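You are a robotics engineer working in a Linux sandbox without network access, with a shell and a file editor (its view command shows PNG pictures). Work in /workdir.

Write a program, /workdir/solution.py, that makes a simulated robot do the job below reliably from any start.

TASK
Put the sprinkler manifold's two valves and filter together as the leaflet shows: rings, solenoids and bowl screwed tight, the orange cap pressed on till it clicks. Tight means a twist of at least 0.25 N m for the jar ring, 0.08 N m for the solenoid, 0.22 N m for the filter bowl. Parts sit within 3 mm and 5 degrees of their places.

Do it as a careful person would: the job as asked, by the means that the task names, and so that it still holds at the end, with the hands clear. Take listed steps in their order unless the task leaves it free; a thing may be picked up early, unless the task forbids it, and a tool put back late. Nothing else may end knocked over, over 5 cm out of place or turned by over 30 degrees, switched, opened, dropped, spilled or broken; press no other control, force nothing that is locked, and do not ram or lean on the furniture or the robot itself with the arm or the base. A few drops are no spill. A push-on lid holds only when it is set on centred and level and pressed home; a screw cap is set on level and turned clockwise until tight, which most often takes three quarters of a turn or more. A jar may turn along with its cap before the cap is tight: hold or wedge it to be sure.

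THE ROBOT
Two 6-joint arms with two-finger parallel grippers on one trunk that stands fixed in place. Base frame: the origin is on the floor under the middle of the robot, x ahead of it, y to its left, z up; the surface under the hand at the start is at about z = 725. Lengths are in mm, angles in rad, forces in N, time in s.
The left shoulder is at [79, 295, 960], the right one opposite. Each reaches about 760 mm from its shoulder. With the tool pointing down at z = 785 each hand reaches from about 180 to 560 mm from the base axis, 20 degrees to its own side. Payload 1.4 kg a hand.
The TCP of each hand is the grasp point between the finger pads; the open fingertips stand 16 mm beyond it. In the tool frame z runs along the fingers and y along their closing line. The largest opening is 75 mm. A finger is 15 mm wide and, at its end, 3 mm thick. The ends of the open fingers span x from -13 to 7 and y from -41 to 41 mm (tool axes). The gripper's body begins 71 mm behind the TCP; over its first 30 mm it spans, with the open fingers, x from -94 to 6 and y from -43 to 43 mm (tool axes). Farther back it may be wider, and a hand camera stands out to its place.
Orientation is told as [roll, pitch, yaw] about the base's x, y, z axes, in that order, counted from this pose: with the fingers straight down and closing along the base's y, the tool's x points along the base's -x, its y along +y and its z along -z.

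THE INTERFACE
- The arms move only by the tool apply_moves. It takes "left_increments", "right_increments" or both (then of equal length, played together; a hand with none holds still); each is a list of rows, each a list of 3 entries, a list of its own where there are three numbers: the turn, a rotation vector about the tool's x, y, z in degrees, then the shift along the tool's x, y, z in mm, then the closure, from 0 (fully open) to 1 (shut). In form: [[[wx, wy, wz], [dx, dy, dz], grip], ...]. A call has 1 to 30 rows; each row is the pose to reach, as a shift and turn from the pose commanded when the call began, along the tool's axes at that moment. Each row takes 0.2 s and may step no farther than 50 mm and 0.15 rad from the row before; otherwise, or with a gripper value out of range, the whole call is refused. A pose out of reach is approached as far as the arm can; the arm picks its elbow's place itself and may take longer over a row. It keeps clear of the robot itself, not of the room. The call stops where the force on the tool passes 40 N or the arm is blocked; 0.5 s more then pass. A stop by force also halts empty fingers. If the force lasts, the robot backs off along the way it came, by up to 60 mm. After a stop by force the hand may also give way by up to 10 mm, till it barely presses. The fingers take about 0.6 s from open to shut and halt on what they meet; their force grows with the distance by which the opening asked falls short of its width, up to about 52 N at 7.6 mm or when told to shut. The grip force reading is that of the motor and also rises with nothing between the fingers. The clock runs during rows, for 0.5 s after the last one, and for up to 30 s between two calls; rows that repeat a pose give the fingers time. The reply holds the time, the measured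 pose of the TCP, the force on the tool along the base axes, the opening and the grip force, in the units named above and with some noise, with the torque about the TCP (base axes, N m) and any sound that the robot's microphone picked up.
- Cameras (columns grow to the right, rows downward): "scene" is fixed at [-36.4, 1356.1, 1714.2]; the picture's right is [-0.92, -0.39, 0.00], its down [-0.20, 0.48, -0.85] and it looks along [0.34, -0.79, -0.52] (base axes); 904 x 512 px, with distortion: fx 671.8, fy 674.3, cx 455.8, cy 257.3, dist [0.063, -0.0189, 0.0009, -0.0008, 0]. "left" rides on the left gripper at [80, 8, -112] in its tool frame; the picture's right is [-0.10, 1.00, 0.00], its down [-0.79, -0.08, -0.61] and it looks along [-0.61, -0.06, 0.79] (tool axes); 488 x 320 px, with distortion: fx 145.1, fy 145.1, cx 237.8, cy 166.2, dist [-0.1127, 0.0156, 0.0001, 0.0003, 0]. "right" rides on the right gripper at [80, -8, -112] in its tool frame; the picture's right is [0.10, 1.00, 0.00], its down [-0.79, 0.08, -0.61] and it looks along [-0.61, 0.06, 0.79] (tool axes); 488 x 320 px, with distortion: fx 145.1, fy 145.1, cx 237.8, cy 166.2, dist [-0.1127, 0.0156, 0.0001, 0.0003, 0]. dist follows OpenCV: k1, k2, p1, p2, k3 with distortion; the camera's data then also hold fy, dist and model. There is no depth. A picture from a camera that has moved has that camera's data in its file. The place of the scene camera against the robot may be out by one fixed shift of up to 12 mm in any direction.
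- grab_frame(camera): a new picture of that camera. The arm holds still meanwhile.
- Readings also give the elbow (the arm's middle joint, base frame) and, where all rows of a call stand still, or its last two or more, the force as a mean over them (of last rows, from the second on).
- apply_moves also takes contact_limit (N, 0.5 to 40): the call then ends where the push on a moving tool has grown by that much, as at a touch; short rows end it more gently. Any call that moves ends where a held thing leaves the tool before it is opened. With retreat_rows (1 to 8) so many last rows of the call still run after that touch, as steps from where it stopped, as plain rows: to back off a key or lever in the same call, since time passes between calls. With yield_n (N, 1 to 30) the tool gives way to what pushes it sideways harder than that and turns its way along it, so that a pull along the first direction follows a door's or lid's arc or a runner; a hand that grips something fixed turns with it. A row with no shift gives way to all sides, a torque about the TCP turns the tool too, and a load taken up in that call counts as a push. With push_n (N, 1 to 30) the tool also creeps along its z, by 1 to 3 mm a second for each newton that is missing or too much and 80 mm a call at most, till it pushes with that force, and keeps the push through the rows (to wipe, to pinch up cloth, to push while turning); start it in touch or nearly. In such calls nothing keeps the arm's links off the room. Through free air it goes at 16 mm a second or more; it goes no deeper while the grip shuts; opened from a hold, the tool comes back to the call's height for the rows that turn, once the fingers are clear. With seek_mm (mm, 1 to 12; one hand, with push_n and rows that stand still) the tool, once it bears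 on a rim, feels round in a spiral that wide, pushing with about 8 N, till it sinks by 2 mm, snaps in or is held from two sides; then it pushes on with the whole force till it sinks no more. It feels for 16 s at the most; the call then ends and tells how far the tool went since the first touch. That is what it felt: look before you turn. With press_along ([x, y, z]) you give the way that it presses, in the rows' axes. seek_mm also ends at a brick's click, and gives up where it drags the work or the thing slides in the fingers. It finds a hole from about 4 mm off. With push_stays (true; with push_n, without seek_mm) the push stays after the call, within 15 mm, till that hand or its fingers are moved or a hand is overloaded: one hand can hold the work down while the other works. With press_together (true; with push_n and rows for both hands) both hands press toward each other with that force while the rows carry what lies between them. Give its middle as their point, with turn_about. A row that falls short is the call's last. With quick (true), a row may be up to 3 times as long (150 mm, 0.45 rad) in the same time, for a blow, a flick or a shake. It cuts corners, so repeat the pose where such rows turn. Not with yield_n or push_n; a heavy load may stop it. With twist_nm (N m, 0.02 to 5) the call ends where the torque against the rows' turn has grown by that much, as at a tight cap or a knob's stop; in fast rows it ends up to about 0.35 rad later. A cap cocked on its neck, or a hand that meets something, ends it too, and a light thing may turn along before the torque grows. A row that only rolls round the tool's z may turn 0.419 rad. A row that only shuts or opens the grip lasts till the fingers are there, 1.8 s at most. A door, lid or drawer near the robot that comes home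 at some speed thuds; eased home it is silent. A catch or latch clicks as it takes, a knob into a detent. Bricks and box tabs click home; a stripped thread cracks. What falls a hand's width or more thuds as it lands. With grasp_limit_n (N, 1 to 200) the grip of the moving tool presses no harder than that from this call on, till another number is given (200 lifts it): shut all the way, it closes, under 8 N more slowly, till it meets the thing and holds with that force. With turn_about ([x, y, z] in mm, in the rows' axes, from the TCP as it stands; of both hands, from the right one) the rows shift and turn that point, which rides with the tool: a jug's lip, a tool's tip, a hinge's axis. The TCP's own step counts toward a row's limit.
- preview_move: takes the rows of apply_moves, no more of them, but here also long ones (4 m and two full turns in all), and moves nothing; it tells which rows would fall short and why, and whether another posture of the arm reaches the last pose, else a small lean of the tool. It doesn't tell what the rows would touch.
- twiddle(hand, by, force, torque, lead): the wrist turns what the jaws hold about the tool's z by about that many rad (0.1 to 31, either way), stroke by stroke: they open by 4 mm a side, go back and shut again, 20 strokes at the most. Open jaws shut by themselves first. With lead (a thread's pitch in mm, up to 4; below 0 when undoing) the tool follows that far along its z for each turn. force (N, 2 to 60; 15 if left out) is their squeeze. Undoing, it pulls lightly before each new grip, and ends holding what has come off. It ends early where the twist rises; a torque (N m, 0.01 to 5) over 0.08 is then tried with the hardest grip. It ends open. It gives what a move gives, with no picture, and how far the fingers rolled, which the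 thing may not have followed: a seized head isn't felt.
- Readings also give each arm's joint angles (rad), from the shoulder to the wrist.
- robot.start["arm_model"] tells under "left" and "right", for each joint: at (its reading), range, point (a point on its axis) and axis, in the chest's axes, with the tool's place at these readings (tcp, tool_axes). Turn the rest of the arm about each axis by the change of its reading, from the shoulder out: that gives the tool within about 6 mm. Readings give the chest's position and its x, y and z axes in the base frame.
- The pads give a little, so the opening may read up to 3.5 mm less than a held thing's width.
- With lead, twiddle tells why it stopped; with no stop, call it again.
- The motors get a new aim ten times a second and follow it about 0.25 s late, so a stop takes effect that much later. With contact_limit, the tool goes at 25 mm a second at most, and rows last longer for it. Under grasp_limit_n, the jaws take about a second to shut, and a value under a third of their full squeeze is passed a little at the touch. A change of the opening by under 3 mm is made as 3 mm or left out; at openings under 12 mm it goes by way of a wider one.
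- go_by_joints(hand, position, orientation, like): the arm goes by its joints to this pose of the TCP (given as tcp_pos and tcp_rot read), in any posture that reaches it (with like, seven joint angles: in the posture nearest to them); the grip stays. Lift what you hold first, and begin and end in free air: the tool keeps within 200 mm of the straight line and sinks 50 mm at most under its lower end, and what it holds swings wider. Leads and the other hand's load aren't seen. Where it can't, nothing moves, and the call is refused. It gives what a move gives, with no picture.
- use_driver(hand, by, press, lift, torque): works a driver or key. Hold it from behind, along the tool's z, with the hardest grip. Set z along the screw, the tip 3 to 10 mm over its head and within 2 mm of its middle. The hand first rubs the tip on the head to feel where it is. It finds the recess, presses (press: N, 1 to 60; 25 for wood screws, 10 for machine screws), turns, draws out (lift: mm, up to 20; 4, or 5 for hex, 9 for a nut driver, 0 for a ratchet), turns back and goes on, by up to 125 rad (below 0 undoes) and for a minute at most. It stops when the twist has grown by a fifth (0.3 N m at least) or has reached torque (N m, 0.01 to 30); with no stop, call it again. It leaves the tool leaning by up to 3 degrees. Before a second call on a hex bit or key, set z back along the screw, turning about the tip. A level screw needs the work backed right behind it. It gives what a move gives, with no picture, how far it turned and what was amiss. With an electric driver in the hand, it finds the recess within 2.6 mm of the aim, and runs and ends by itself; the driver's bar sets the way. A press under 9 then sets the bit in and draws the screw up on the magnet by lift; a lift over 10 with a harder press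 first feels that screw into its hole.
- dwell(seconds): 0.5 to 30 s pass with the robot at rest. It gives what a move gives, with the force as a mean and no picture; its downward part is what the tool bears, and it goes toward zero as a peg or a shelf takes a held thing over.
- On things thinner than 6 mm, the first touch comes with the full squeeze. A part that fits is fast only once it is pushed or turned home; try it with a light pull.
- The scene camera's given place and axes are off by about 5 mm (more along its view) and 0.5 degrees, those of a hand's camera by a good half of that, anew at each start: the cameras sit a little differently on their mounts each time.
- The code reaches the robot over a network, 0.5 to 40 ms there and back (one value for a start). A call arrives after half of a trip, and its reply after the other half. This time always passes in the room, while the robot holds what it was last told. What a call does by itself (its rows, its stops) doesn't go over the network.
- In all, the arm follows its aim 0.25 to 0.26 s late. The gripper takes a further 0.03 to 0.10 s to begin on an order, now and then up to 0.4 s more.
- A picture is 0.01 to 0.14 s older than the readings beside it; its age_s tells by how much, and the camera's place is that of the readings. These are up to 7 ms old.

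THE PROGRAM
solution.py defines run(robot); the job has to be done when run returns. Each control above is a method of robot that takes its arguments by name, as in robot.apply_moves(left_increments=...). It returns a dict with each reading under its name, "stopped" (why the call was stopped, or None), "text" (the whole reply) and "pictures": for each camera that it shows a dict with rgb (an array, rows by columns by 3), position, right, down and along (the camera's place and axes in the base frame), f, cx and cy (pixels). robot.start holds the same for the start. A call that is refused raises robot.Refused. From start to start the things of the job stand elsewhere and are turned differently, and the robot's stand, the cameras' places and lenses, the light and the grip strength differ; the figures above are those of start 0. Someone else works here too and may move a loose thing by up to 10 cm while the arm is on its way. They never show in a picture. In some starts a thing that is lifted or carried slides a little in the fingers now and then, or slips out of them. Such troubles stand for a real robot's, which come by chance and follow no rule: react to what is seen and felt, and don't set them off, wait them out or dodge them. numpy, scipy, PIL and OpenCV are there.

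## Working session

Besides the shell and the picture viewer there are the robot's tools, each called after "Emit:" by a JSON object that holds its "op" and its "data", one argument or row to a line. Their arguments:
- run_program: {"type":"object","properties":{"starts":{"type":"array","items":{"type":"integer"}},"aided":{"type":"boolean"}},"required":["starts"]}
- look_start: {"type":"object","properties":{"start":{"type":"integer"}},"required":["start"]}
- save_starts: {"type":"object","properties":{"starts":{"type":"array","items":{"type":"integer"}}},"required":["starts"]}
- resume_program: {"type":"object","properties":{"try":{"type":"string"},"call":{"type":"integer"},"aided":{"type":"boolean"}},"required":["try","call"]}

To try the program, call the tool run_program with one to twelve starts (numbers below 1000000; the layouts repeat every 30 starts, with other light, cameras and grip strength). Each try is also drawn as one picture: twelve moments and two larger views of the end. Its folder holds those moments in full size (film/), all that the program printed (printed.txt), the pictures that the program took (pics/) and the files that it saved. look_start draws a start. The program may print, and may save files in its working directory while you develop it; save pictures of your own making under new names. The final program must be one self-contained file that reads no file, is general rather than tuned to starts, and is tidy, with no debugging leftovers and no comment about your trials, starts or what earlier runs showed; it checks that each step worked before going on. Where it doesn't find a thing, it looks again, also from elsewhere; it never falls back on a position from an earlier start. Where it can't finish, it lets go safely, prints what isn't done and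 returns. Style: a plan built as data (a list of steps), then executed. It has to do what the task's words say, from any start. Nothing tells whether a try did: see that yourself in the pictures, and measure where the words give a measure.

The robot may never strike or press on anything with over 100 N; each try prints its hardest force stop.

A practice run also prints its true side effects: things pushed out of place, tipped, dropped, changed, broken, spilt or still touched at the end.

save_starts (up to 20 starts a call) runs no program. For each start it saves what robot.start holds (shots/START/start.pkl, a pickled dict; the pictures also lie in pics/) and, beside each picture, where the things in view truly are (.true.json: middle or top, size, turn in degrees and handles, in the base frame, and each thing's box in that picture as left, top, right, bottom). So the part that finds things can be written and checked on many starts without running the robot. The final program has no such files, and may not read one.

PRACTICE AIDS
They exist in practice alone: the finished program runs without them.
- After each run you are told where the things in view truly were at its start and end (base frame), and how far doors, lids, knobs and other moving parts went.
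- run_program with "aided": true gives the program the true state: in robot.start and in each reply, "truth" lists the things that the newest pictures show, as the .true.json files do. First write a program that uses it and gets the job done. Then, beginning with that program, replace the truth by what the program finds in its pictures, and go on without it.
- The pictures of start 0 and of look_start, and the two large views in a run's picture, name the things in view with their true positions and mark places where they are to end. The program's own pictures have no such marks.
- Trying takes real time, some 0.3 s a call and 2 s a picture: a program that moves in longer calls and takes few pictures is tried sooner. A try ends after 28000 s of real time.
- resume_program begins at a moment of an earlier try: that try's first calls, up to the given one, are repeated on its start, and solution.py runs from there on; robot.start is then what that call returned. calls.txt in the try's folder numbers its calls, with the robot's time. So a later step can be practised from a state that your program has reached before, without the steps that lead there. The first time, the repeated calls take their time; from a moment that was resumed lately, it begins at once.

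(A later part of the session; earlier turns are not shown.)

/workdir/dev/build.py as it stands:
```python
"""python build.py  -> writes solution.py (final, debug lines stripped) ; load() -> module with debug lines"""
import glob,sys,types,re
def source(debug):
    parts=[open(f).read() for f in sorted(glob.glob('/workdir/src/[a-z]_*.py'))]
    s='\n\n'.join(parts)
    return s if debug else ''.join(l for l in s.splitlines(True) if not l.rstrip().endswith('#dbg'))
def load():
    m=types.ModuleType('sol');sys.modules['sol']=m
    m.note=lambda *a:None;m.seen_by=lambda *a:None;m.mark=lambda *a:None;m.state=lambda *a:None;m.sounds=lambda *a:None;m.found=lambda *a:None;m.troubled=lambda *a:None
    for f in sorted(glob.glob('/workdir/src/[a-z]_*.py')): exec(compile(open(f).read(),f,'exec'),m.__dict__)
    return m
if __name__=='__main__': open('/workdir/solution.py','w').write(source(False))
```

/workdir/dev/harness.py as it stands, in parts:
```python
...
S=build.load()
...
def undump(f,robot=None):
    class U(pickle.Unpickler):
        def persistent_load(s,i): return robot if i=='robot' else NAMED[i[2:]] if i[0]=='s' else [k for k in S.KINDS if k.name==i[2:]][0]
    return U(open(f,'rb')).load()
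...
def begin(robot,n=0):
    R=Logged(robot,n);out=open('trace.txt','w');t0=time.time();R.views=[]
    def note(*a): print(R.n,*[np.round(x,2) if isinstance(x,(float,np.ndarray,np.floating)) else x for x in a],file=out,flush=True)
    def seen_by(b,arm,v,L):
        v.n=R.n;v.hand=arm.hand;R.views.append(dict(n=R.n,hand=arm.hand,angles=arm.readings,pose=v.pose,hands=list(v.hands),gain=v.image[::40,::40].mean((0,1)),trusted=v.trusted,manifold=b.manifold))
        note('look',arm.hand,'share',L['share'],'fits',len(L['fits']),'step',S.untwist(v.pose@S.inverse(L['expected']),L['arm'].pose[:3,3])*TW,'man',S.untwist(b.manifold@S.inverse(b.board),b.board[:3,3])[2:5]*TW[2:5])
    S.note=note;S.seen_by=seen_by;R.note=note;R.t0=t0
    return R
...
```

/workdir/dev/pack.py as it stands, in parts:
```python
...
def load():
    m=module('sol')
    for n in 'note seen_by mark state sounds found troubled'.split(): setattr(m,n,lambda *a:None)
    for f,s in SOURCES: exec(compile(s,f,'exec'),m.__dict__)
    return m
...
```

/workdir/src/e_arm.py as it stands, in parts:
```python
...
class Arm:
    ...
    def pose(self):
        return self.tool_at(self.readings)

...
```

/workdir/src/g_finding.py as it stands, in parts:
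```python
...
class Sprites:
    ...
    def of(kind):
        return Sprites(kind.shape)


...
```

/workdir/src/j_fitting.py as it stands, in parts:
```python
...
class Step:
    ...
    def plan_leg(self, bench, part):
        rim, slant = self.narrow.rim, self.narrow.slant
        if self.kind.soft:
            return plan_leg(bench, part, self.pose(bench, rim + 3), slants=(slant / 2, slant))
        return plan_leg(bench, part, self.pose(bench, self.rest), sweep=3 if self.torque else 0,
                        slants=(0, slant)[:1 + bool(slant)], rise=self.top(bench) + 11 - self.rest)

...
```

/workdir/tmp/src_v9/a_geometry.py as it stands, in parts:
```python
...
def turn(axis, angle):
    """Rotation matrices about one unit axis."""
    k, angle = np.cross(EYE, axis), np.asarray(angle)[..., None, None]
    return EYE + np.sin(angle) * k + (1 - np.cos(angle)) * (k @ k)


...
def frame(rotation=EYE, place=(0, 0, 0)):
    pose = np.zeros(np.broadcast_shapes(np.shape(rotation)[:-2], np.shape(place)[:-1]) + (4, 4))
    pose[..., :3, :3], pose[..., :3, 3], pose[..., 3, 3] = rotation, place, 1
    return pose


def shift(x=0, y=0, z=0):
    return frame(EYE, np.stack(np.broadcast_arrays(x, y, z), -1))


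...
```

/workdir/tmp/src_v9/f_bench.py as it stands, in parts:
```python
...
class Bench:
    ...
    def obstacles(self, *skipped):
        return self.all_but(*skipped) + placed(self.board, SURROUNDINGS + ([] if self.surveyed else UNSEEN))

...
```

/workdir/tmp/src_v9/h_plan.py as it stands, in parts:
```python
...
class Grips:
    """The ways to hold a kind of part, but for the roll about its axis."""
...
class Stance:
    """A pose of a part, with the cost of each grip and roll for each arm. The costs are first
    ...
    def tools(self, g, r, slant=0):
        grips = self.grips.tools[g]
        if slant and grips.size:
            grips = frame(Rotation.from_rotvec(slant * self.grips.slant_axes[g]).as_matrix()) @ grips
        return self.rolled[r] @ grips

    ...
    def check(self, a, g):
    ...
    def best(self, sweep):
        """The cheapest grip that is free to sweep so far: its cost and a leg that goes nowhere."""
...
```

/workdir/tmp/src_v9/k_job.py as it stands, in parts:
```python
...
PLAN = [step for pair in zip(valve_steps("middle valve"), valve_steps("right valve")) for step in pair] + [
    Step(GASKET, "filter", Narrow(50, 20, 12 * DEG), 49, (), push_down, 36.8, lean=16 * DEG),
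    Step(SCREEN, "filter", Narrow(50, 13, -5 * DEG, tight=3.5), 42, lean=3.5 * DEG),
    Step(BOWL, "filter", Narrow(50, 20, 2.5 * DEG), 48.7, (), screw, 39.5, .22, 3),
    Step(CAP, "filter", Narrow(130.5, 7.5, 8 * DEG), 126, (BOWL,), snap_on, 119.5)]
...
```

View /workdir/tmp/b.jpg

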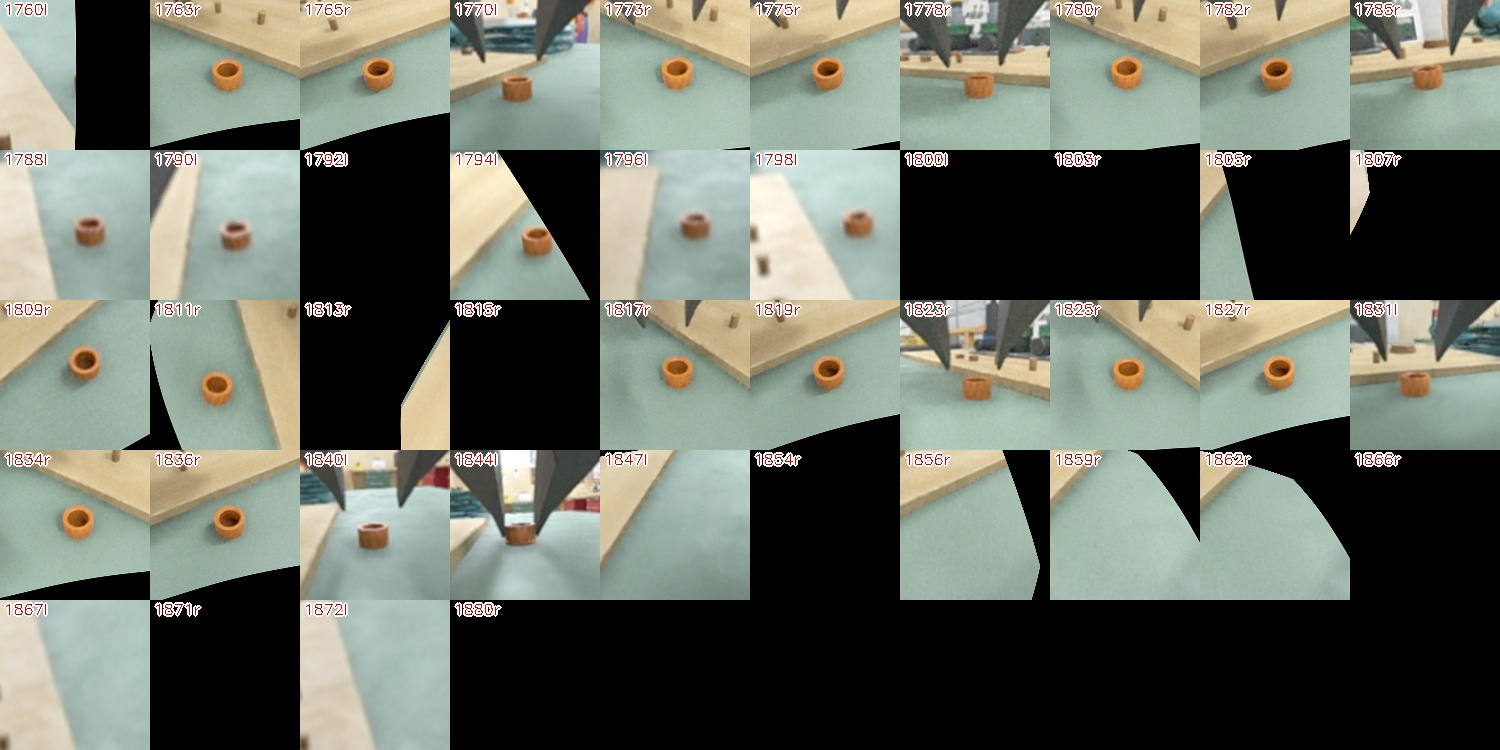

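View /workdir/tmp/a.jpg

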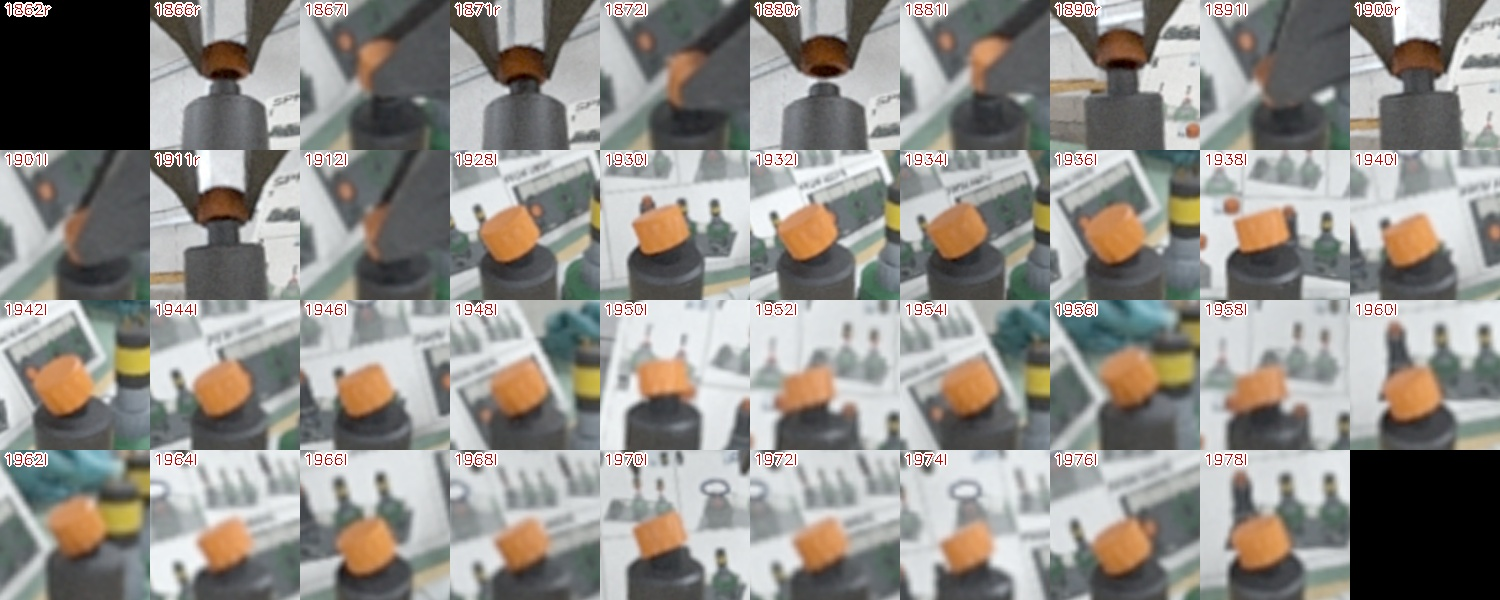

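```bash
cd /workdir/dev; COLS=6 PX=250 python raw.py 29_134 1866 1912 629 37 868 28; cp ../tmp/a.jpg ../tmp/b.jpg; COLS=3 PX=330 python raw.py 29_134 1847 1867; python - <<'EOF'
import json
for n in '1859_right 1862_right 1866_right 1867_left 1871_right 1880_right 1890_right 1900_right 1911_right'.split():
    j=json.load(open(f'/workdir/runs/029_start134/pics/{n}.json'));print(n,j['position'],j['along'],j['right'])
EOF
sed -n '/^# ---.*planning grips/,$p' ../src/h_plan.py
```

```text
[1866, 1867, 1871, 1872, 1880, 1881, 1890, 1891, 1900, 1901, 1911, 1912]
[1847, 1854, 1856, 1859, 1862, 1866, 1867]
1859_right [332.2, -84.2, 902.5] [0.2946, 0.317, -0.9015] [-0.7787, 0.6264, -0.0343]
1862_right [331.3, -86.5, 880.5] [0.283, 0.3137, -0.9064] [-0.7752, 0.6313, -0.0236]
1866_right [529.5, -22.2, 807.4] [0.7183, 0.4375, 0.541] [-0.4521, 0.8845, -0.115]
1867_left [510.5, 234.1, 1027.4] [0.4605, -0.8848, -0.071] [0.8876, 0.4596, 0.029]
1871_right [527.2, -24.1, 802.2] [0.7092, 0.4486, 0.5439] [-0.4641, 0.8778, -0.1188]
1880_right [526.4, -25.5, 806.6] [0.7105, 0.4451, 0.545] [-0.4615, 0.8794, -0.1165]
1890_right [513.5, -33.0, 870.0] [0.8392, 0.5334, 0.1059] [-0.5196, 0.8439, -0.1337]
1900_right [512.1, -32.8, 849.8] [0.8205, 0.528, 0.2188] [-0.5107, 0.8492, -0.1339]
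1911_right [513.2, -34.0, 848.0] [0.8186, 0.5221, 0.2396] [-0.5039, 0.8529, -0.137]
# ---------------------------------------------------------------- planning grips and regrips

ROLLS = np.arange(36) * 10 * DEG
CORNERS = np.array([(6.5, 0, 16), (-6, 0, 16), (-94, 43, -69), (-94, -43, -69), (6, 45, -48), (6, -45, -48),
                    (105, 22, -105), (105, -22, -105), (-80, 0, -115)])


def open_width(radius):
    return min(2 * radius + 13, FULL_OPENING)


def band_grips(kind):
    """Grips across a part's round bands: the tool's pose on the part, half the width held and a cost."""
    for (radius, low, high), tilt, beyond in product(kind.bands, np.arange(-180, 180, 5) * DEG, (3.5, 7, 11, 16)):
        # The fingertips reach that far beyond the part's axis.
        beyond = min(beyond, radius - .9) if beyond < 4 else beyond
        tool, forward = tool_pose(np.zeros(3), 0., tilt), 1 if tilt >= 0 else -1
        tips = carry(tool, CORNERS[:2])
        heights = np.arange(low - 10, high + 10, max((high - low) / 25, .5)) - tips[:, 2].mean()
        tools = shift(forward * (beyond - (forward * tips[:, 0]).max()), 0, heights) @ tool
        line = np.arange(low + .125, high, .25)
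        x, _, z = np.moveaxis(carry(inverse(tools), np.outer(line, Z)), -1, 0)
        inset = np.minimum.reduce([16 - z, 6.5 - x, x + 9, (x - np.interp(z, *FINGER.T[:2])) * .7, z + 15])
        touch = np.clip(inset / 4, 0, 1)
        length = touch.sum(1) / 4 + 1e-6
        balls = hand_balls(2 * radius)
        points = carry(tools, balls[:, :3])
        margin = (kind.shape.distance(points, radius + .5) - balls[:, 3]).min(1)
        good = np.flatnonzero((margin > 1.2) & (kind.shape.distance(points) - balls[:, 3] > -.2).all(1)
                              & (length > min(2.4, .15 * (high - low))))
        cost = (8 / np.clip(length, 1.5, 18) + abs(touch @ line / (4 * length) - kind.length / 2) / 60
                + 4 / np.clip(inset.max(1), 1.5, 7) + 3 / np.clip(margin, 1.2, 5))
        if len(good):
            for i in sorted({good[cost[good].argmin()], *good[np.linspace(0, len(good) - 1, 5).round().astype(int)]}):
                yield tools[i], radius, cost[i]


def tips_at(place, tilt):
    """The tool's pose with the lowest stretch of the fingertips just above a place."""
    tool = tool_pose(np.zeros(3), 0., tilt)
    low, high = sorted(carry(tool, CORNERS[:2]), key=lambda corner: corner[2])
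    return moved(tool, place - low - (high - low) * [1, 1, 0] * np.interp(abs(tilt), (0, 30 * DEG), (.5, .12)))


def wall_grips(kind):
    """A soft ring stays round when it is held by its wall."""
    half = np.ptp(kind.shape.corners[:, 0]) / 2
    for tilt, side in product(np.arange(-20, 61, 5) * DEG, (1, -1)):
        yield tips_at((0, side * (kind.radius - half), .7), tilt), half, 2 * abs(tilt)


def pinches(kind):
    """Grips across a soft ring, with the fingers reaching well below it."""
    for tilt in np.arange(-30, 41, 5) * DEG:
        yield tips_at((0, 0, -6.8), tilt), kind.radius, 3 * abs(tilt - 20 * DEG)


def end_grips(kind):
    """Grips on the two ends of a short part that lies along a wall."""
    for side, aside, beyond in product((1, -1), (-4, -2, 0, 2, 4), (1.5, 3, 5)):
        tool = frame(turn(X, side * 90 * DEG), kind.shape.middle) @ shift(-aside, 0, beyond - 16)
        yield tool, kind.length / 2, abs(aside) / 4 + 4 / beyond


class Grips:
    """The ways to hold a kind of part, but for the roll about its axis."""

    def __init__(self, grips):
        self.tools, self.radii, self.costs = (np.array(a) for a in zip(*grips))
        self.costs -= self.costs.min()
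        # A slant about these axes lowers the edge near the hand or, held by the wall, the edge across from it.
        aside, ahead = np.sign(self.tools[:, 1:2, 3].round(3)), np.sign(self.tools[:, :1, 2])
        self.slant_axes = np.where(aside, aside * X, -ahead * Y)

    @staticmethod
    @cache
    def of(kind):
        return Grips(wall_grips(kind) if kind.soft else band_grips(kind))


def way_out(tools):
    """The direction in which open fingers leave a part: up and back, square to the closing line."""
    closing = tools[..., :3, 1]
    return unit(Z - closing * closing[..., 2:] - .5 * tools[..., :3, 2])


def reach_cost(angles):
    spare = slack(angles)
    return np.where(spare > .06, .06 / np.maximum(spare, .06) + .1 * norm(angles[..., 4:]) ** 2, np.inf)


class Stance:
    """A pose of a part, with the cost of each grip and roll for each arm. The costs are first
    guessed from reach alone; those that matter are then checked against the obstacles."""

    def __init__(self, bench, grips, pose, obstacles, wanted=None, toll=0., sweep=0, slants=(0,), rise=22):
        self.bench, self.grips, self.pose, self.obstacles, self.toll = bench, grips, pose, obstacles, toll
        self.rolled = pose @ frame(turn(Z, ROLLS))
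        self.costs = np.full((2, len(self.grips.costs), len(ROLLS)), np.inf, np.float32)
        self.checked = np.zeros(self.costs.shape[:2], bool)
        self.sweep, self.slants, self.rise = sweep, slants, rise
        for a, arm in enumerate(bench.arms):
            chosen = np.flatnonzero(np.ones(len(self.grips.costs)) if wanted is None else wanted[a])
            upward = np.einsum("rj,gjk->grk", self.rolled[:, 2], self.grips.tools[chosen])
            lowest = (upward[..., :3] @ CORNERS.T).min(-1) + upward[..., 3]
            g, r = np.nonzero((lowest > BOARD_TOP - BOARD_THICK + .3) & (upward[..., 2] < -.15))
            tools = np.array([self.tools(chosen[g], r, slant) for slant in slants])
            angles = arm.angles_for(tools)
            needed, *wished = reach_cost(angles)
            self.costs[a, chosen[g], r] = (needed + np.minimum(sum(wished), 1.5) + 3 * tools[0, :, 2, 1] ** 2
                                           + arm.dislike(angles[0]))
        self.least = self.with_sweep(self.costs).min(-1)

    def tools(self, g, r, slant=0):
        grips = self.grips.tools[g]
        if slant and grips.size:
            grips = frame(Rotation.from_rotvec(slant * self.grips.slant_axes[g]).as_matrix()) @ grips
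        return self.rolled[r] @ grips

    def with_sweep(self, costs):
        """A part that is to be screwed must also be free to turn clockwise for some way."""
        return np.max([np.roll(costs, k, -1) for k in range(self.sweep + 1)], 0)

    def check(self, a, g):
        arm, rolls = self.bench.arms[a], np.flatnonzero(np.isfinite(self.costs[a, g]))
        tools, radius = np.array([self.tools(g, rolls, slant) for slant in self.slants]), self.grips.radii[g]
        back = moved(tools[0], 25 * way_out(tools[0]))
        balls = np.vstack([hand_balls(open_width(radius)), finger_balls(2 * radius)])
        tips = balls[:, 2] > 5
        room = gaps(self.obstacles, carry(tools, balls[:, :3]), balls[:, 3], 10).min(0)
        at_tips = room[:, tips].min(1)
        elsewhere = np.minimum(room[:, ~tips].min(1),
                               gaps(self.obstacles, carry(back, balls[:, :3]), balls[:, 3], 10).min(1))
        penalty = 1 / np.clip(at_tips, .1, 4) + 5 / np.maximum(elsewhere, .1) - .75
        spare = slack(arm.angles_for(np.array([back, moved(tools[0], self.rise * Z)]))).min(0)
        free = (at_tips > .3) & (elsewhere > 2) & (spare > .03)
        self.costs[a, g, rolls] += np.where(free, penalty, np.inf)
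        self.least[a, g], self.checked[a, g] = self.with_sweep(self.costs[a, g]).min(), True

    def tool(self, a, g):
        return self.tools(g, self.with_sweep(self.costs[a, g]).argmin())

    def best(self, sweep):
        """The cheapest grip that is free to sweep so far: its cost and a leg that goes nowhere."""
        self.sweep = sweep
        self.least = self.with_sweep(self.costs).min(-1)
        while np.isfinite(self.least).any():
            costs = self.least + self.grips.costs
            a, g = np.unravel_index(costs.argmin(), costs.shape)
            if self.checked[a, g]:
                tool = self.tool(a, g)
                return costs[a, g], Leg(self.bench.arms[a], self.grips.radii[g], tool, tool, self.pose, True)
            self.check(a, g)
        return np.inf, None


@dataclass
class Leg:
    """One carry of a part, with the tool's poses for taking it and for setting it down."""
    arm: Arm
    radius: float
    take: np.ndarray
    put: np.ndarray
    target: np.ndarray
    last: bool


def turned_over(kind, pose):
    return pose @ frame(turn(X, np.pi), Z * kind.length)


def resting_poses(kind):
    """The ways in which a part lies still on a level floor at the origin, standing first."""
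    r, z = kind.shape.corners.T
    hull = cv2.convexHull(np.c_[r, z].astype(np.float32))[:, 0].astype(float)
    poses = [frame()]
    for a, b in zip(hull, np.roll(hull, -1, 0)):
        side, centre = unit(b - a), np.array([0, kind.length / 2]) - a
        if min(a[0], b[0]) > 0 and side[1] > .3 and 2 < centre @ side < norm(b - a) - 2:
            pose = frame(turn(Y, np.arctan2(side[1], side[0])))
            poses.append(lowered(kind, moved(pose, -carry(pose, kind.shape.middle))))
    return poses


def level_poses(kind):
    """The same, after the one on its head."""
    return [lowered(kind, turned_over(kind, frame()))] + resting_poses(kind)


def lowered(kind, pose, floor=0.):
    """The pose, moved up or down till the part touches a level floor."""
    r, z = kind.shape.corners.T
    lowest = pose[2, 3] + (z * pose[2, 2] - r * norm(pose[2, :2])).min()
    return moved(pose, Z * (floor - lowest))


def free_spots(bench, part, count=9):
    """Level places on the table and the board, well apart, with room around them."""
    size = part.kind.shape.radius + 4
    x, y = grid(np.arange(-290, -50, 15.), np.arange(-300, 301, 15.))
    floors = np.where(x < -BOARD_HALF[0], -BOARD_THICK, 0)
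    spots = carry(bench.board, np.c_[x, y, floors])
    things = bench.fixture(part)[1:] + bench.scenery(part)[1:]
    room = gaps(things, spots + 8 * Z, size, 50)
    spots = spots[(room > 8) & (abs(x + BOARD_HALF[0]) > size) & (spots[:, 0] > 280)]
    if not len(spots):
        return []
    worth = gaps(things, spots + 8 * Z, size, 50) - abs(spots[:, 1]) / 15
    chosen = []
    while len(chosen) < count and np.isfinite(worth).any():
        chosen.append(spots[worth.argmax()])
        worth[norm(spots - chosen[-1]) < 55] = -np.inf
    return chosen


def cheapest(layers):
    """The cheapest way through one stance of each layer: its cost and its legs (from, to, arm, grip)."""
    while True:
        grip_costs = layers[0][0].grips.costs
        totals, trail = np.zeros(len(layers[0])), []
        for before, after in zip(layers, layers[1:]):
            leaving = np.array([s.least for s in before]) + totals[:, None, None]
            arriving = np.array([s.least + s.toll for s in after]) + leaving.min(0) + grip_costs
            totals = arriving.min((1, 2))
            trail.append((before, after, leaving.argmin(0), arriving))
        k, legs = totals.argmin(), []
        if not np.isfinite(totals[k]):
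            return np.inf, None
        for before, after, source, arriving in reversed(trail):
            a, g = np.unravel_index(arriving[k].argmin(), arriving[k].shape)
            legs.insert(0, (before[source[a, g]], after[k], a, g))
            k = source[a, g]
        unchecked = [(s, a, g) for *ends, a, g in legs for s in ends if not s.checked[a, g]]
        if not unchecked:
            return totals.min(), legs
        for stance, a, g in unchecked:
            if not stance.checked[a, g]:
                stance.check(a, g)


def first_leg(bench, part, legs):
    note("plan", part.kind.name, [(bench.arms[a].hand, round(np.arctan2(s.grips.tools[g][0, 2], -s.grips.tools[g][2, 2]) / DEG), np.round(carry(s.grips.tools[g], 16 * Z)[2], 1).item(), np.round(t.pose[:3, 2:].T.ravel(), 1).tolist()) for s, t, a, g in legs])  #dbg
    start, stop, a, g = legs[0]
    part.pose = start.pose
    return Leg(bench.arms[a], start.grips.radii[g], start.tool(a, g), stop.tool(a, g), stop.pose, len(legs) == 1)


def plan_leg(bench, part, goal, **demands):
    """The first leg of the best way to bring a part to its goal, by up to two places on the
    bench; None if there is no way."""
    kind, grips, obstacles = part.kind, Grips.of(part.kind), bench.obstacles(part)
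    starts = [Stance(bench, grips, pose, obstacles)
              for pose in [part.pose] + [turned_over(kind, part.pose)] * kind.reversible]
    end = Stance(bench, grips, goal, obstacles, **demands)
    cost, legs = cheapest([starts, [end]])
    if cost > 6:
        wanted = np.isfinite(np.min([s.least for s in starts + [end]], 0))
        stops = []
        for spot in free_spots(bench, part):
            standing, *lying = resting_poses(kind)
            stops.append(Stance(bench, grips, moved(standing, spot), obstacles, wanted, 2))
            if abs(part.axis[2] - 1) > .3:
                leans = (0, -9 * DEG, 9 * DEG) if kind.length < 2 * kind.radius else (0,)
                for pose, lean, heading in product(lying, leans, np.arange(8) * 45 * DEG):
                    pose = lowered(kind, frame(turn(Z, heading) @ turn(Y, lean)) @ pose)
                    stops.append(Stance(bench, grips, moved(pose, spot), obstacles, wanted, 2.5 + 6 * abs(lean)))
        for count in (1, 2):
            if stops and cost > 7 * count - 1:
                cost, legs = min((cost, legs), cheapest([starts] + [stops] * count + [[end]]), key=lambda c: c[0])
    return legs and first_leg(bench, part, legs)


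def plan_aside(bench, part, grips):
    """A leg that takes a part, much as it lies, to a free place on the bench; None if there is no way."""
    obstacles = bench.obstacles(part)
    start = Stance(bench, grips, part.pose, obstacles)
    level = min(level_poses(part.kind), key=lambda pose: abs(pose[2, 2] - part.axis[2]))
    stops = [Stance(bench, grips, moved(frame(turn(Z, heading)) @ level, spot), obstacles, np.isfinite(start.least))
             for spot, heading in product(free_spots(bench, part, 5), np.arange(8) * 45 * DEG)]
    legs = stops and cheapest([[start], stops])[1]
    return replace(first_leg(bench, part, legs), last=False) if legs else None


def in_the_way(bench, part):
    """The loose parts without any one of which a part could be taken, the nearest first."""
    for other in sorted(bench.parts, key=lambda other: norm(other.middle - part.middle)):
        if other is not part and not other.port and norm(other.middle - part.middle) < 200:
            if Stance(bench, Grips.of(part.kind), part.pose, bench.obstacles(part, other)).best(0)[1]:
                yield other
```

View /workdir/tmp/b.jpg

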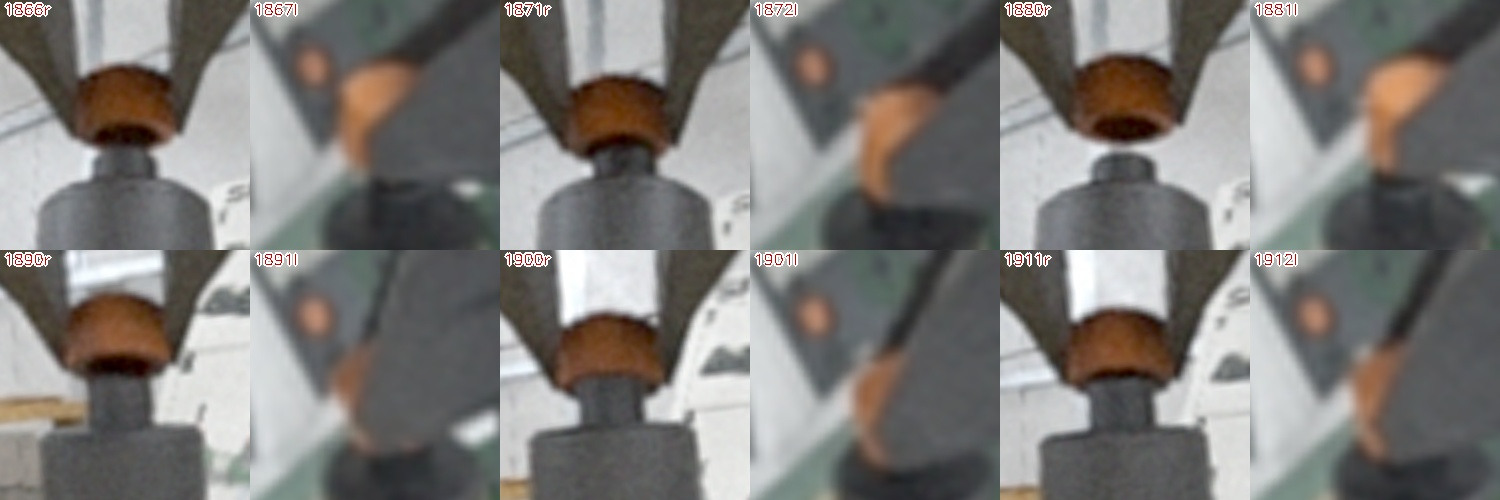

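View /workdir/tmp/a.jpg

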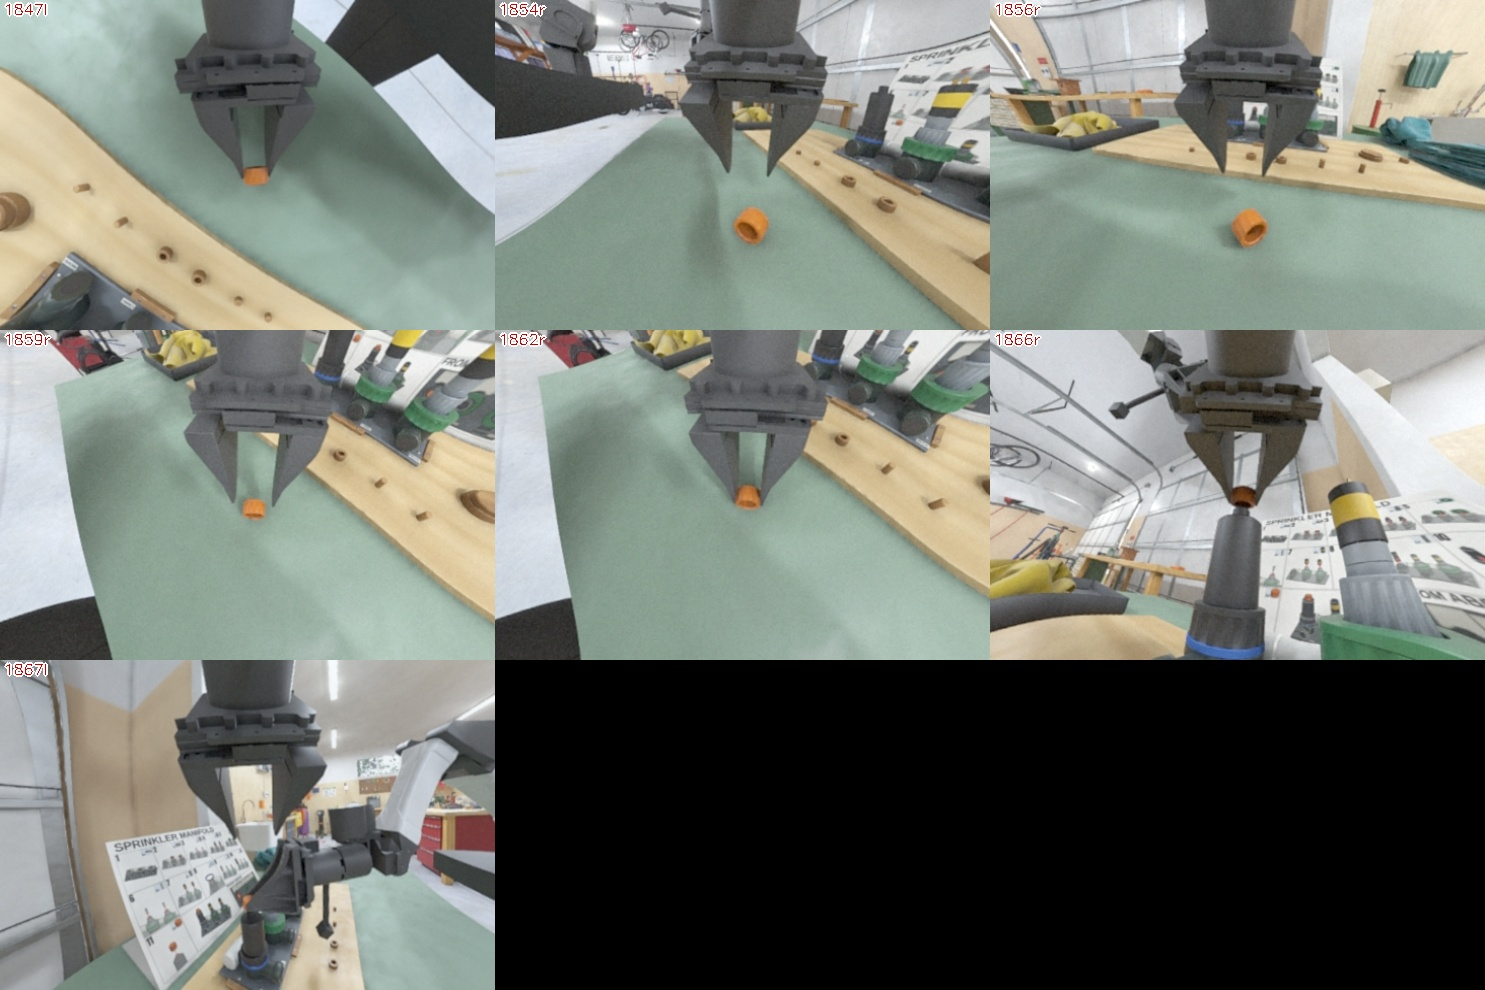

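```bash
cd /workdir; sed -n '/^class Bench/,$p' src/f_bench.py; sed -n '/def around/,/^def take_stock/p' src/g_finding.py
```

```text
class Bench:
    """What is known of the board, the manifold, the parts and the two arms."""

    def __init__(self, robot):
        self.robot = robot
        self.arms = [Arm(robot, hand) for hand in SIDES]
        self.board = find_board(robot.start["pictures"])
        self.manifold, self.manifold_doubt = self.board, spread(0, 0)
        self.parts, self.surveyed = [], False
        self.goodwill = 0.      # toward faint finds; it grows as a part is sought in vain
        self.loosen(.6)
        self.random = np.random.default_rng(0)

    def other(self, arm):
        return self.arms[arm is self.arms[0]]

    def missing(self, kind):
        return kind.count - sum(part.kind is kind for part in self.parts)

    def loosen(self, play):
        """The manifold may have shifted between its cleats, and the board on the table."""
        self.manifold_doubt = self.manifold_doubt + spread((1e-5, 1e-5, play / 150), (play, play, 1e-3))
        for arm in self.arms:
            arm.calibration.loosen(play)

    def fixture(self, *skipped):
        """The board, the manifold and the parts that are fitted to it."""
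        return (placed(self.board, BOARD) + placed(self.manifold, MANIFOLD)
                + [p.body for p in self.parts if p.port and p not in skipped])

    def scenery(self, *skipped):
        """The table and the loose parts."""
        skipped += tuple(arm.part for arm in self.arms)
        return placed(self.board, TABLE) + [p.body for p in self.parts if not p.port and p not in skipped]

    def all_but(self, *skipped):
        return self.fixture(*skipped) + self.scenery(*skipped)

    def arm_bodies(self, arm):
        return arm.bodies(arm.pose) + [(LINK, shift(*p)) for p in arm.link_balls(arm.readings)]

    def obstacles(self, *skipped):
        return self.all_but(*skipped) + placed(self.board, SURROUNDINGS + ([] if self.surveyed else UNSEEN))

    def on_floor(self, points):
        """The places on the board or the table below some points."""
        local = carry(inverse(self.board), points)
        local[..., 2] = np.where((abs(local[..., :2]) < BOARD_HALF).all(-1), 0, -BOARD_THICK)
        return carry(self.board, local)

    def on_top(self, points):
        """The places where things would land if they fell at some points."""
        eye = self.board[:3, 3] + 1e5 * Z
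        rays = unit(points - eye)
        return eye + rays * cast(placed(self.board, TABLE) + self.fixture(), eye, rays)[0][:, None]

    # ---- looking

    def look(self, arm):
        """Take a picture with a hand's camera, and find the camera's pose by the fixture."""
        view = View(self.robot.grab_frame(camera=arm.hand)["pictures"][arm.hand])
        expected = view.pose = arm.calibration.camera(arm.readings)
        doubt = arm.calibration.doubt(arm.readings) + CAMERA_NOISE
        others = self.scenery() + [(a.part.body[0], a.pose @ a.hold) for a in self.arms if a.part]
        view.hands = arm.bodies(arm.pose) + self.arm_bodies(self.other(arm))
        view.balance(self.fixture() + others)
        fits = []
        for more, wanted in ((0, .33), (4, .25), (15, 0)):
            fits.append((*self.fit_camera(arm, view, expected, doubt + spread(more * DEG / 5, more), others), more))
            if max(fit[0] for fit in fits) > wanted:
                break
        share, pose, manifold_motion, before, after, more = max(fits, key=lambda fit: fit[0] - fit[-1] / 300)
        view.trusted = share > .25
        view.pose = pose if view.trusted else expected
        if view.trusted:
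            for each in self.arms:
                each.calibration.loosen(more * (share > fits[0][0] + .1))
            # What the picture alone says is what the fit has gained over the prediction.
            stiffness = np.linalg.inv(before[:6, :6])
            noise = np.linalg.inv(np.linalg.inv(after[:6, :6]) - .9999 * stiffness)
            step = untwist(pose @ inverse(expected), expected[:3, 3])
            seen = twist(step + noise @ stiffness @ step, expected[:3, 3]) @ expected
            arm.calibration.learn(arm.readings, seen, noise + CAMERA_NOISE)
            self.shift_manifold(manifold_motion, after[6:, 6:])
        view.hands[:len(PALM) + 2] = arm.bodies(view.pose @ inverse(arm.mount))
        seen_by(self, arm, view, locals())  #dbg
        return view

    def fit_camera(self, arm, view, expected, doubt, others):
        """Fit the camera and the manifold together: the share of the outline that was found, the
        camera's pose, the manifold's motion, and the doubt about both before and after."""
        view.pose, middle = expected, self.manifold[:3, 3]
        before = np.block([[doubt, np.zeros((6, 6))], [np.zeros((6, 6)), self.manifold_doubt]])
        blur = view.focal[0] * np.sqrt(np.trace(doubt[:3, :3]) + np.trace(doubt[3:, 3:]) / 200 ** 2)
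        if blur > 6:
            self.place_roughly(view, doubt, others)
        for reach in (8, 5, 3) if blur > 4 else (5, 3):
            view.hands[:len(PALM) + 2] = arm.bodies(view.pose @ inverse(arm.mount))
            edges = find_edges(view, self.fixture(), others, reach)
            if edges is None:
                return 0, expected, frame(), before, before
            slopes = np.c_[-edges.slopes(view.eye), edges.slopes(middle) * (edges.owners >= len(BOARD))[:, None]]
            prior = np.r_[untwist(expected @ inverse(view.pose), view.eye), np.zeros(6)]
            x, information, share = fit_edges([edges], slopes, prior, before * 3, reach)
            view.pose = twist(x[:6], view.eye) @ view.pose
        return share, view.pose, twist(x[6:], middle), before, np.linalg.inv(information / 3 + np.linalg.inv(before))

    def shift_manifold(self, motion, doubt):
        self.manifold, self.manifold_doubt = motion @ self.manifold, doubt
        for part in self.parts:
            if part.port:
                part.pose = motion @ part.pose

    def place_roughly(self, view, doubt, others):
        """Bring the camera near its pose by the colours of the board, the manifold and the table."""
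        pixels = view.pixels(6)
        rays = view.rays(pixels)
        depth, colours, _ = cast(self.fixture() + others, view.eye, rays)
        free = cast(view.hands, view.eye, rays)[2] < 0
        mask = np.zeros(view.image.shape[:2], np.float32)
        mask[tuple(pixels[free].astype(int).T[::-1])] = 1
        mask = cv2.dilate(mask, np.ones((6, 6)))
        points = view.eye + rays * np.minimum(depth, 1e4)[:, None]
        near = (abs(carry(inverse(self.board), points) + [40, 0, 0]) < [185, 350, 100]).all(1)
        keep = self.random.permutation(np.flatnonzero(free & near & np.isfinite(colours[:, 0])))[:900]
        soft, stiffness = cv2.GaussianBlur(view.image, None, 1.5), np.linalg.inv(doubt)

        def score(xs):
            pixels = view.project(carry(inverse(twist(xs, view.eye)), points[keep]))
            shown = view.sample(pixels, mask) * view.shows(pixels)
            return (((likeness(view.sample(pixels, soft), colours[keep]) - .5) * shown).sum(1)
                    - .5 * ((xs @ stiffness) * xs).sum(1))
        if len(keep):
            view.pose = twist(search(score, np.zeros(6), doubt * 1.5, 9, 240, self.random)[0], view.eye) @ view.pose

    # ---- getting about

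    def rooms(self, arm, angles, obstacles, opening=None):
        """For each set of angles, how far the arm, with what it holds, is from the obstacles, and
        how much more than 30 mm from the other arm."""
        balls = hand_balls(arm["opening"] if opening is None else opening)
        if arm.part:
            load = part_balls(arm.part.kind)
            balls = np.vstack([balls, np.c_[carry(arm.hold, load[:, :3]), load[:, 3]]])
        links = arm.link_balls(angles)
        points = np.concatenate([carry(arm.tool_at(angles), balls[:, :3]), links], 1)
        radii = np.r_[balls[:, 3], np.full(links.shape[1], 40)]
        return np.c_[gaps(obstacles, points, radii).min(1),
                     gaps(self.arm_bodies(self.other(arm)), points[:, ::5], radii[::5] + 30).min(1)]

    def room(self, *arguments):
        return self.rooms(*arguments).min(1)

    def detours(self, arm, ends):
        """Corners of ways between two poses: first straight over the bench at some height, then at random."""
        outward = unit((ends[:, :3, 3] - arm.shoulder[:3, 3]) * [1, 1, 0])
        start, stop = angles = arm.angles_for(ends)
        for inward, level in product((.25, -.1), (0, 50, 80, 110, 140, 175, 210)):
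            rise = np.maximum(BOARD_TOP + level - ends[:, 2, 3], 0)[:, None] * (level > 0)
            yield start, *arm.angles_for(moved(ends, rise * (Z - inward * outward))), stop
        high = np.c_[angles[:, :1], np.tile(arm.angles_for(self.rest_pose(arm))[1:], (2, 1))]
        for _ in range(80):
            lifted = arm.angles_for(moved(ends, self.random.normal((0, 0, 20), 12, (2, 3))))
            lifted = np.where(slack(lifted)[:, None] > .02, lifted, angles)
            far = lifted + self.random.uniform(.1, 1, (2, 1)) * (high - lifted) + self.random.normal(0, .08, (2, 6))
            yield start, lifted[0], *far, lifted[1], stop

    def route(self, arm, tool):
        """Joint readings that lead to a pose, over whatever stands between, and the room at each; or None."""
        ends, obstacles = np.array([arm.aim, tool]), self.obstacles()
        wanted = np.minimum(self.rooms(arm, arm.angles_for(ends), obstacles) - 1.5, 14)
        best = (-np.inf, None)
        for number, corners in enumerate(map(np.array, self.detours(arm, ends))):
            if best[0] >= -number / 7 or wanted[1].min() < -2:
                break
            if slack(corners[1:-1]).min() < min(.02, slack(corners[[0, -1]]).min()) or np.isnan(corners).any():
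                continue
            path = np.vstack([np.linspace(a, b, int(norm(b - a) / .035) + 2)[1:] for a, b in zip(corners, corners[1:])])
            away = norm(arm.tool_at(path)[:, None, :3, 3] - ends[:, :3, 3])[..., None]
            room = self.rooms(arm, path, obstacles)
            spare = (room - np.minimum((wanted + .15 * away).min(1), 14)).min()
            needed = np.minimum((wanted + .3 * np.maximum(away - 20, 0)).min(1), 4)
            if spare > best[0] and (room > needed).all() and slack(path).min() > min(slack(corners).min(), 0) - .01:
                best = spare, (path, room.min(1))
        number > 7 and note("route", number, best[0], wanted)  #dbg
        return best[1]

    def travel(self, arm, tool, make_way=True):
        if arm.adrift:
            with suppress(self.robot.Refused):
                arm.go_by_joints(arm.command)
        way, other = self.route(arm, tool), self.other(arm)
        if way is None and make_way and not other.part:
            self.park(other, False)
            way = self.route(arm, tool)
        if way is None:
            arm.mishaps.append(arm.angles_for(tool))
            raise Trouble("no clear way for the arm")
        path, room = way
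        if not arm.follow(path, np.clip(1.3 * minimum_filter1d(room, 5), 7, 28 if arm.part else 39)):
            raise Trouble("the arm was stopped on its way")
        arm.adrift = norm(arm.command[:3, 3] - arm.reading[:3, 3]) > 5

    def rest_pose(self, arm):
        return tool_pose(arm.shoulder[:3, 3] + (240, 110 * arm.side, -20), 25 * DEG * arm.side)

    def park(self, arm, make_way=True):
        if norm(arm.pose[:3, 3] - self.rest_pose(arm)[:3, 3]) > 40:
            self.travel(arm, self.rest_pose(arm), make_way)

    def viewpoints(self, arm, target, distance=150, elevation=55 * DEG, aside=0.):
        """Tool poses that show a point, with their costs, the nearest to the wish first."""
        offset = target - arm.shoulder[:3, 3]
        swing, tilt, below, far = grid(np.arange(-60, 61, 15) * DEG, np.arange(-20, 51, 10) * DEG,
                                       np.array([4, 12, 22]) * DEG, distance * np.array([1, 1.2, 1.45, 1.75, 2.1]))
        heading = np.arctan2(offset[1], offset[0]) + swing
        tools = tool_pose(np.zeros(3), heading, tilt)
        sight = tool_pose(np.zeros(3), heading, tilt + below)[:, :3, 2]
        tools[:, :3, 3] = target - far[:, None] * sight - (tools @ arm.mount)[:, :3, 3]
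        angles = arm.angles_for(tools)
        cost = (3 * np.log(far / distance) + 2 * abs(np.pi / 2 - tilt - below - elevation)
                + abs(swing - aside) + abs(below - 12 * DEG) + arm.dislike(angles))
        order = np.argsort(cost)
        order = order[slack(angles[order]) > .1]
        obstacles = self.obstacles()
        for first in range(0, len(order), 25):
            some = order[first:first + 25]
            for i in some[self.room(arm, angles[some], obstacles) > 18]:
                yield cost[i], tools[i]

    def look_at(self, arm, target, **wish):
        for _, tool in self.viewpoints(arm, target, **wish):
            self.travel(arm, tool)
            return self.look(arm)
        raise Trouble("no place to look from")

    def look_closely(self, target):
        """Two pictures of a place, from different sides."""
        arm = self.arms[int(carry(inverse(self.board), target)[1] < 10)]
        self.park(self.other(arm))
        first = np.sign(target[1] - (arm.pose @ arm.mount)[1, 3]) * 35 * DEG
        return [self.look_at(arm, target, distance=125, elevation=50 * DEG, aside=aside) for aside in (first, -first)]

    def survey(self):
        """Pictures of the whole working area. The first survey also calibrates the hands; later
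        ones look from other places."""
        stations = np.array([(-60, 60, 0), (-130, 20, -30), (40, 130, 25), (-170, 160, 25), (-110, 270, -20),
                             (60, 280, -30), (50, 260, 30)])
        views = []
        for arm in self.arms:
            self.park(self.other(arm))
            own = []
            for x, y, aside in stations + self.surveyed * self.random.uniform(-1, 1, stations.shape) * (40, 30, 20):
                target = carry(self.board, (x, y * arm.side, 0))
                own.append(self.look_at(arm, target, distance=220, aside=aside * DEG * arm.side))
            if not self.surveyed:
                arm.find_fingers(own[:4])
            views += [view for view in own if view.trusted]
        return views
    def around(self, pose):
        """The finds at and near a pose."""
        maps = self.nearest(self.middle(pose))
        strays = [self.refine(maps, pose, spread(turns * DEG, shifts)) for turns, shifts in ((5, 2), (12, 4), (25, 6))]
        return [self.judge(pose)] + self.judge_best(maps, strays) + self.best_of(*self.rests(self.middle(pose)))

    def anywhere(self, count):
        """The finds at the likeliest places."""
        places, finds = [], []
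        for poses, scores in sorted(map(self.rests, self.spots(36)), key=lambda pair: -pair[1].max()):
            place = self.middle(poses[scores.argmax()])
            if len(places) < count and scores.max() > 0 and all(norm(place - p) > 1.5 * self.kind.radius for p in places):
                places.append(place)
                finds += self.best_of(poses, scores)
        return finds


def take_stock(bench, views, kinds, refuted=()):
```

```bash
cd /workdir/dev; ls ../runs/027_start104/cases | grep begin | tail -3; cat > t92.py <<'EOF'
from harness import *
import glob
f=sorted(glob.glob('/workdir/runs/027_start104/cases/*begin.pkl'))[-1];c=undump(f);b=c['b'];print(c['step'],b.board[:3,3])
for st in S.PLAN[13:15]:
    p=[p for p in b.parts if p.kind is st.kind][0];p.port='filter';p.pose=st.pose(b,st.home or st.rest)
st=S.PLAN[15];cap=[p for p in b.parts if p.kind is S.CAP][0]
for a in b.arms: a.mishaps=[]
S.note=lambda *a:print('   ',str(a)[:150])
for lean in (12,25,35):
  for head in range(0,360,45):
    d=np.array([np.cos(head*S.DEG),np.sin(head*S.DEG),0]);R=S.turn(np.cross(S.Z,d),lean*S.DEG)
    cap.pose=S.frame(R,st.pose(b,134)[:3,3]+d*lean/6)@S.shift(z=-7.5)
    s=S.Stance(b,S.Grips.of(S.CAP),cap.pose,b.obstacles(cap));cost,leg=s.best(0)
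    print(lean,head,round(float(cost),1),bool(st.plan_leg(b,cap)))
e=S.Stance(b,S.Grips.of(S.CAP),st.pose(b,126),b.obstacles(cap),slants=(0,8*S.DEG),rise=15)
for a in range(2):
    for g in np.flatnonzero(np.isfinite(e.least[a])): e.check(a,g)
    G=np.flatnonzero(np.isfinite(e.least[a]));o=G[np.argsort((e.least[a]+e.grips.costs)[G])][:12]
    print(a,[(round(np.arctan2(e.grips.tools[g][0,2],-e.grips.tools[g][2,2])/S.DEG),round(float(e.least[a,g]),1),round(float(e.grips.costs[g]),1)) for g in o])
EOF
python t92.py
```

```text
0933_begin.pkl
1045_begin.pkl
1161_begin.pkl
13 [572. -60. 737.]
    ('plan', 'orange cap', [('left', 60, 8.8, [0.0, 0.0, 1.0, 613.5, 25.9, 863.0])])
12 0 0.6 True
    ('plan', 'orange cap', [('left', 60, 8.8, [0.0, 0.0, 1.0, 613.5, 25.9, 863.0])])
12 45 0.7 True
    ('plan', 'orange cap', [('left', 60, 8.8, [0.0, 0.0, 1.0, 613.5, 25.9, 863.0])])
12 90 0.7 True
    ('plan', 'orange cap', [('left', 60, 3.4, [0.0, 0.0, 1.0, 613.5, 25.9, 863.0])])
12 135 0.5 True
    ('plan', 'orange cap', [('left', 60, 3.4, [0.0, 0.0, 1.0, 613.5, 25.9, 863.0])])
12 180 0.5 True
    ('plan', 'orange cap', [('right', 60, 3.4, [0.0, 0.0, 1.0, 613.5, 25.9, 863.0])])
12 225 0.5 True
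    ('plan', 'orange cap', [('left', 60, 8.8, [0.0, 0.0, 1.0, 613.5, 25.9, 863.0])])
12 270 0.6 True
    ('plan', 'orange cap', [('left', 60, 8.8, [0.0, 0.0, 1.0, 613.5, 25.9, 863.0])])
12 315 0.6 True
    ('plan', 'orange cap', [('left', 70, 10.0, [0.0, 0.0, 1.0, 613.5, 25.9, 863.0])])
25 0 0.8 True
    ('plan', 'orange cap', [('left', 65, 9.4, [0.0, 0.0, 1.0, 613.5, 25.9, 863.0])])
25 45 0.9 True
    ('plan', 'orange cap', [('left', 55, 8.2, [0.0, 0.0, 1.0, 613.5, 25.9, 863.0])])
25 90 0.8 True
    ('plan', 'orange cap', [('left', 55, 8.2, [0.0, 0.0, 1.0, 613.5, 25.9, 863.0])])
25 135 0.3 True
    ('plan', 'orange cap', [('left', 50, 2.2, [0.0, 0.0, 1.0, 613.5, 25.9, 863.0])])
25 180 0.4 True
    ('plan', 'orange cap', [('right', 55, 8.2, [0.0, 0.0, 1.0, 613.5, 25.9, 863.0])])
25 225 0.4 True
    ('plan', 'orange cap', [('right', 55, 8.2, [0.0, 0.0, 1.0, 613.5, 25.9, 863.0])])
25 270 0.9 True
    ('plan', 'orange cap', [('left', 70, 10.0, [0.0, 0.0, 1.0, 613.5, 25.9, 863.0])])
25 315 0.8 True
    ('plan', 'orange cap', [('left', 80, 10.6, [0.0, 0.0, 1.0, 613.5, 25.9, 863.0])])
35 0 0.8 True
    ('plan', 'orange cap', [('left', 75, 10.0, [0.0, 0.0, 1.0, 613.5, 25.9, 863.0])])
35 45 0.9 True
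    ('plan', 'orange cap', [('left', 45, 7.0, [0.0, 0.0, 1.0, 613.5, 25.9, 863.0])])
35 90 0.8 True
    ('plan', 'orange cap', [('left', 45, 7.0, [0.0, 0.0, 1.0, 613.5, 25.9, 863.0])])
35 135 0.3 True
    ('plan', 'orange cap', [('left', 45, 7.0, [0.0, 0.0, 1.0, 613.5, 25.9, 863.0])])
35 180 0.3 True
    ('plan', 'orange cap', [('left', 45, 7.0, [0.0, 0.0, 1.0, 613.5, 25.9, 863.0])])
35 225 0.3 True
    ('plan', 'orange cap', [('left', 70, 10.0, [0.0, 0.0, 1.0, 613.5, 25.9, 863.0])])
35 270 0.9 True
    ('plan', 'orange cap', [('left', 80, 10.6, [0.0, 0.0, 1.0, 613.5, 25.9, 863.0])])
35 315 0.9 True
0 [(60, 0.4, 0.2), (65, 0.4, 0.2), (55, 0.4, 0.3), (70, 0.4, 0.2), (50, 0.4, 0.3), (75, 0.5, 0.2), (50, 0.4, 0.3), (60, 0.2, 0.6), (80, 0.5, 0.2), (55, 0.2, 0.6), (65, 0.7, 0.1), (60, 0.7, 0.1)]
1 [(65, 0.4, 0.2), (60, 0.4, 0.2), (70, 0.4, 0.2), (75, 0.5, 0.2), (55, 0.5, 0.3), (80, 0.5, 0.2), (60, 0.3, 0.6), (70, 0.7, 0.1), (65, 0.7, 0.1), (65, 0.3, 0.6), (60, 0.8, 0.1), (75, 0.7, 0.1)]
```

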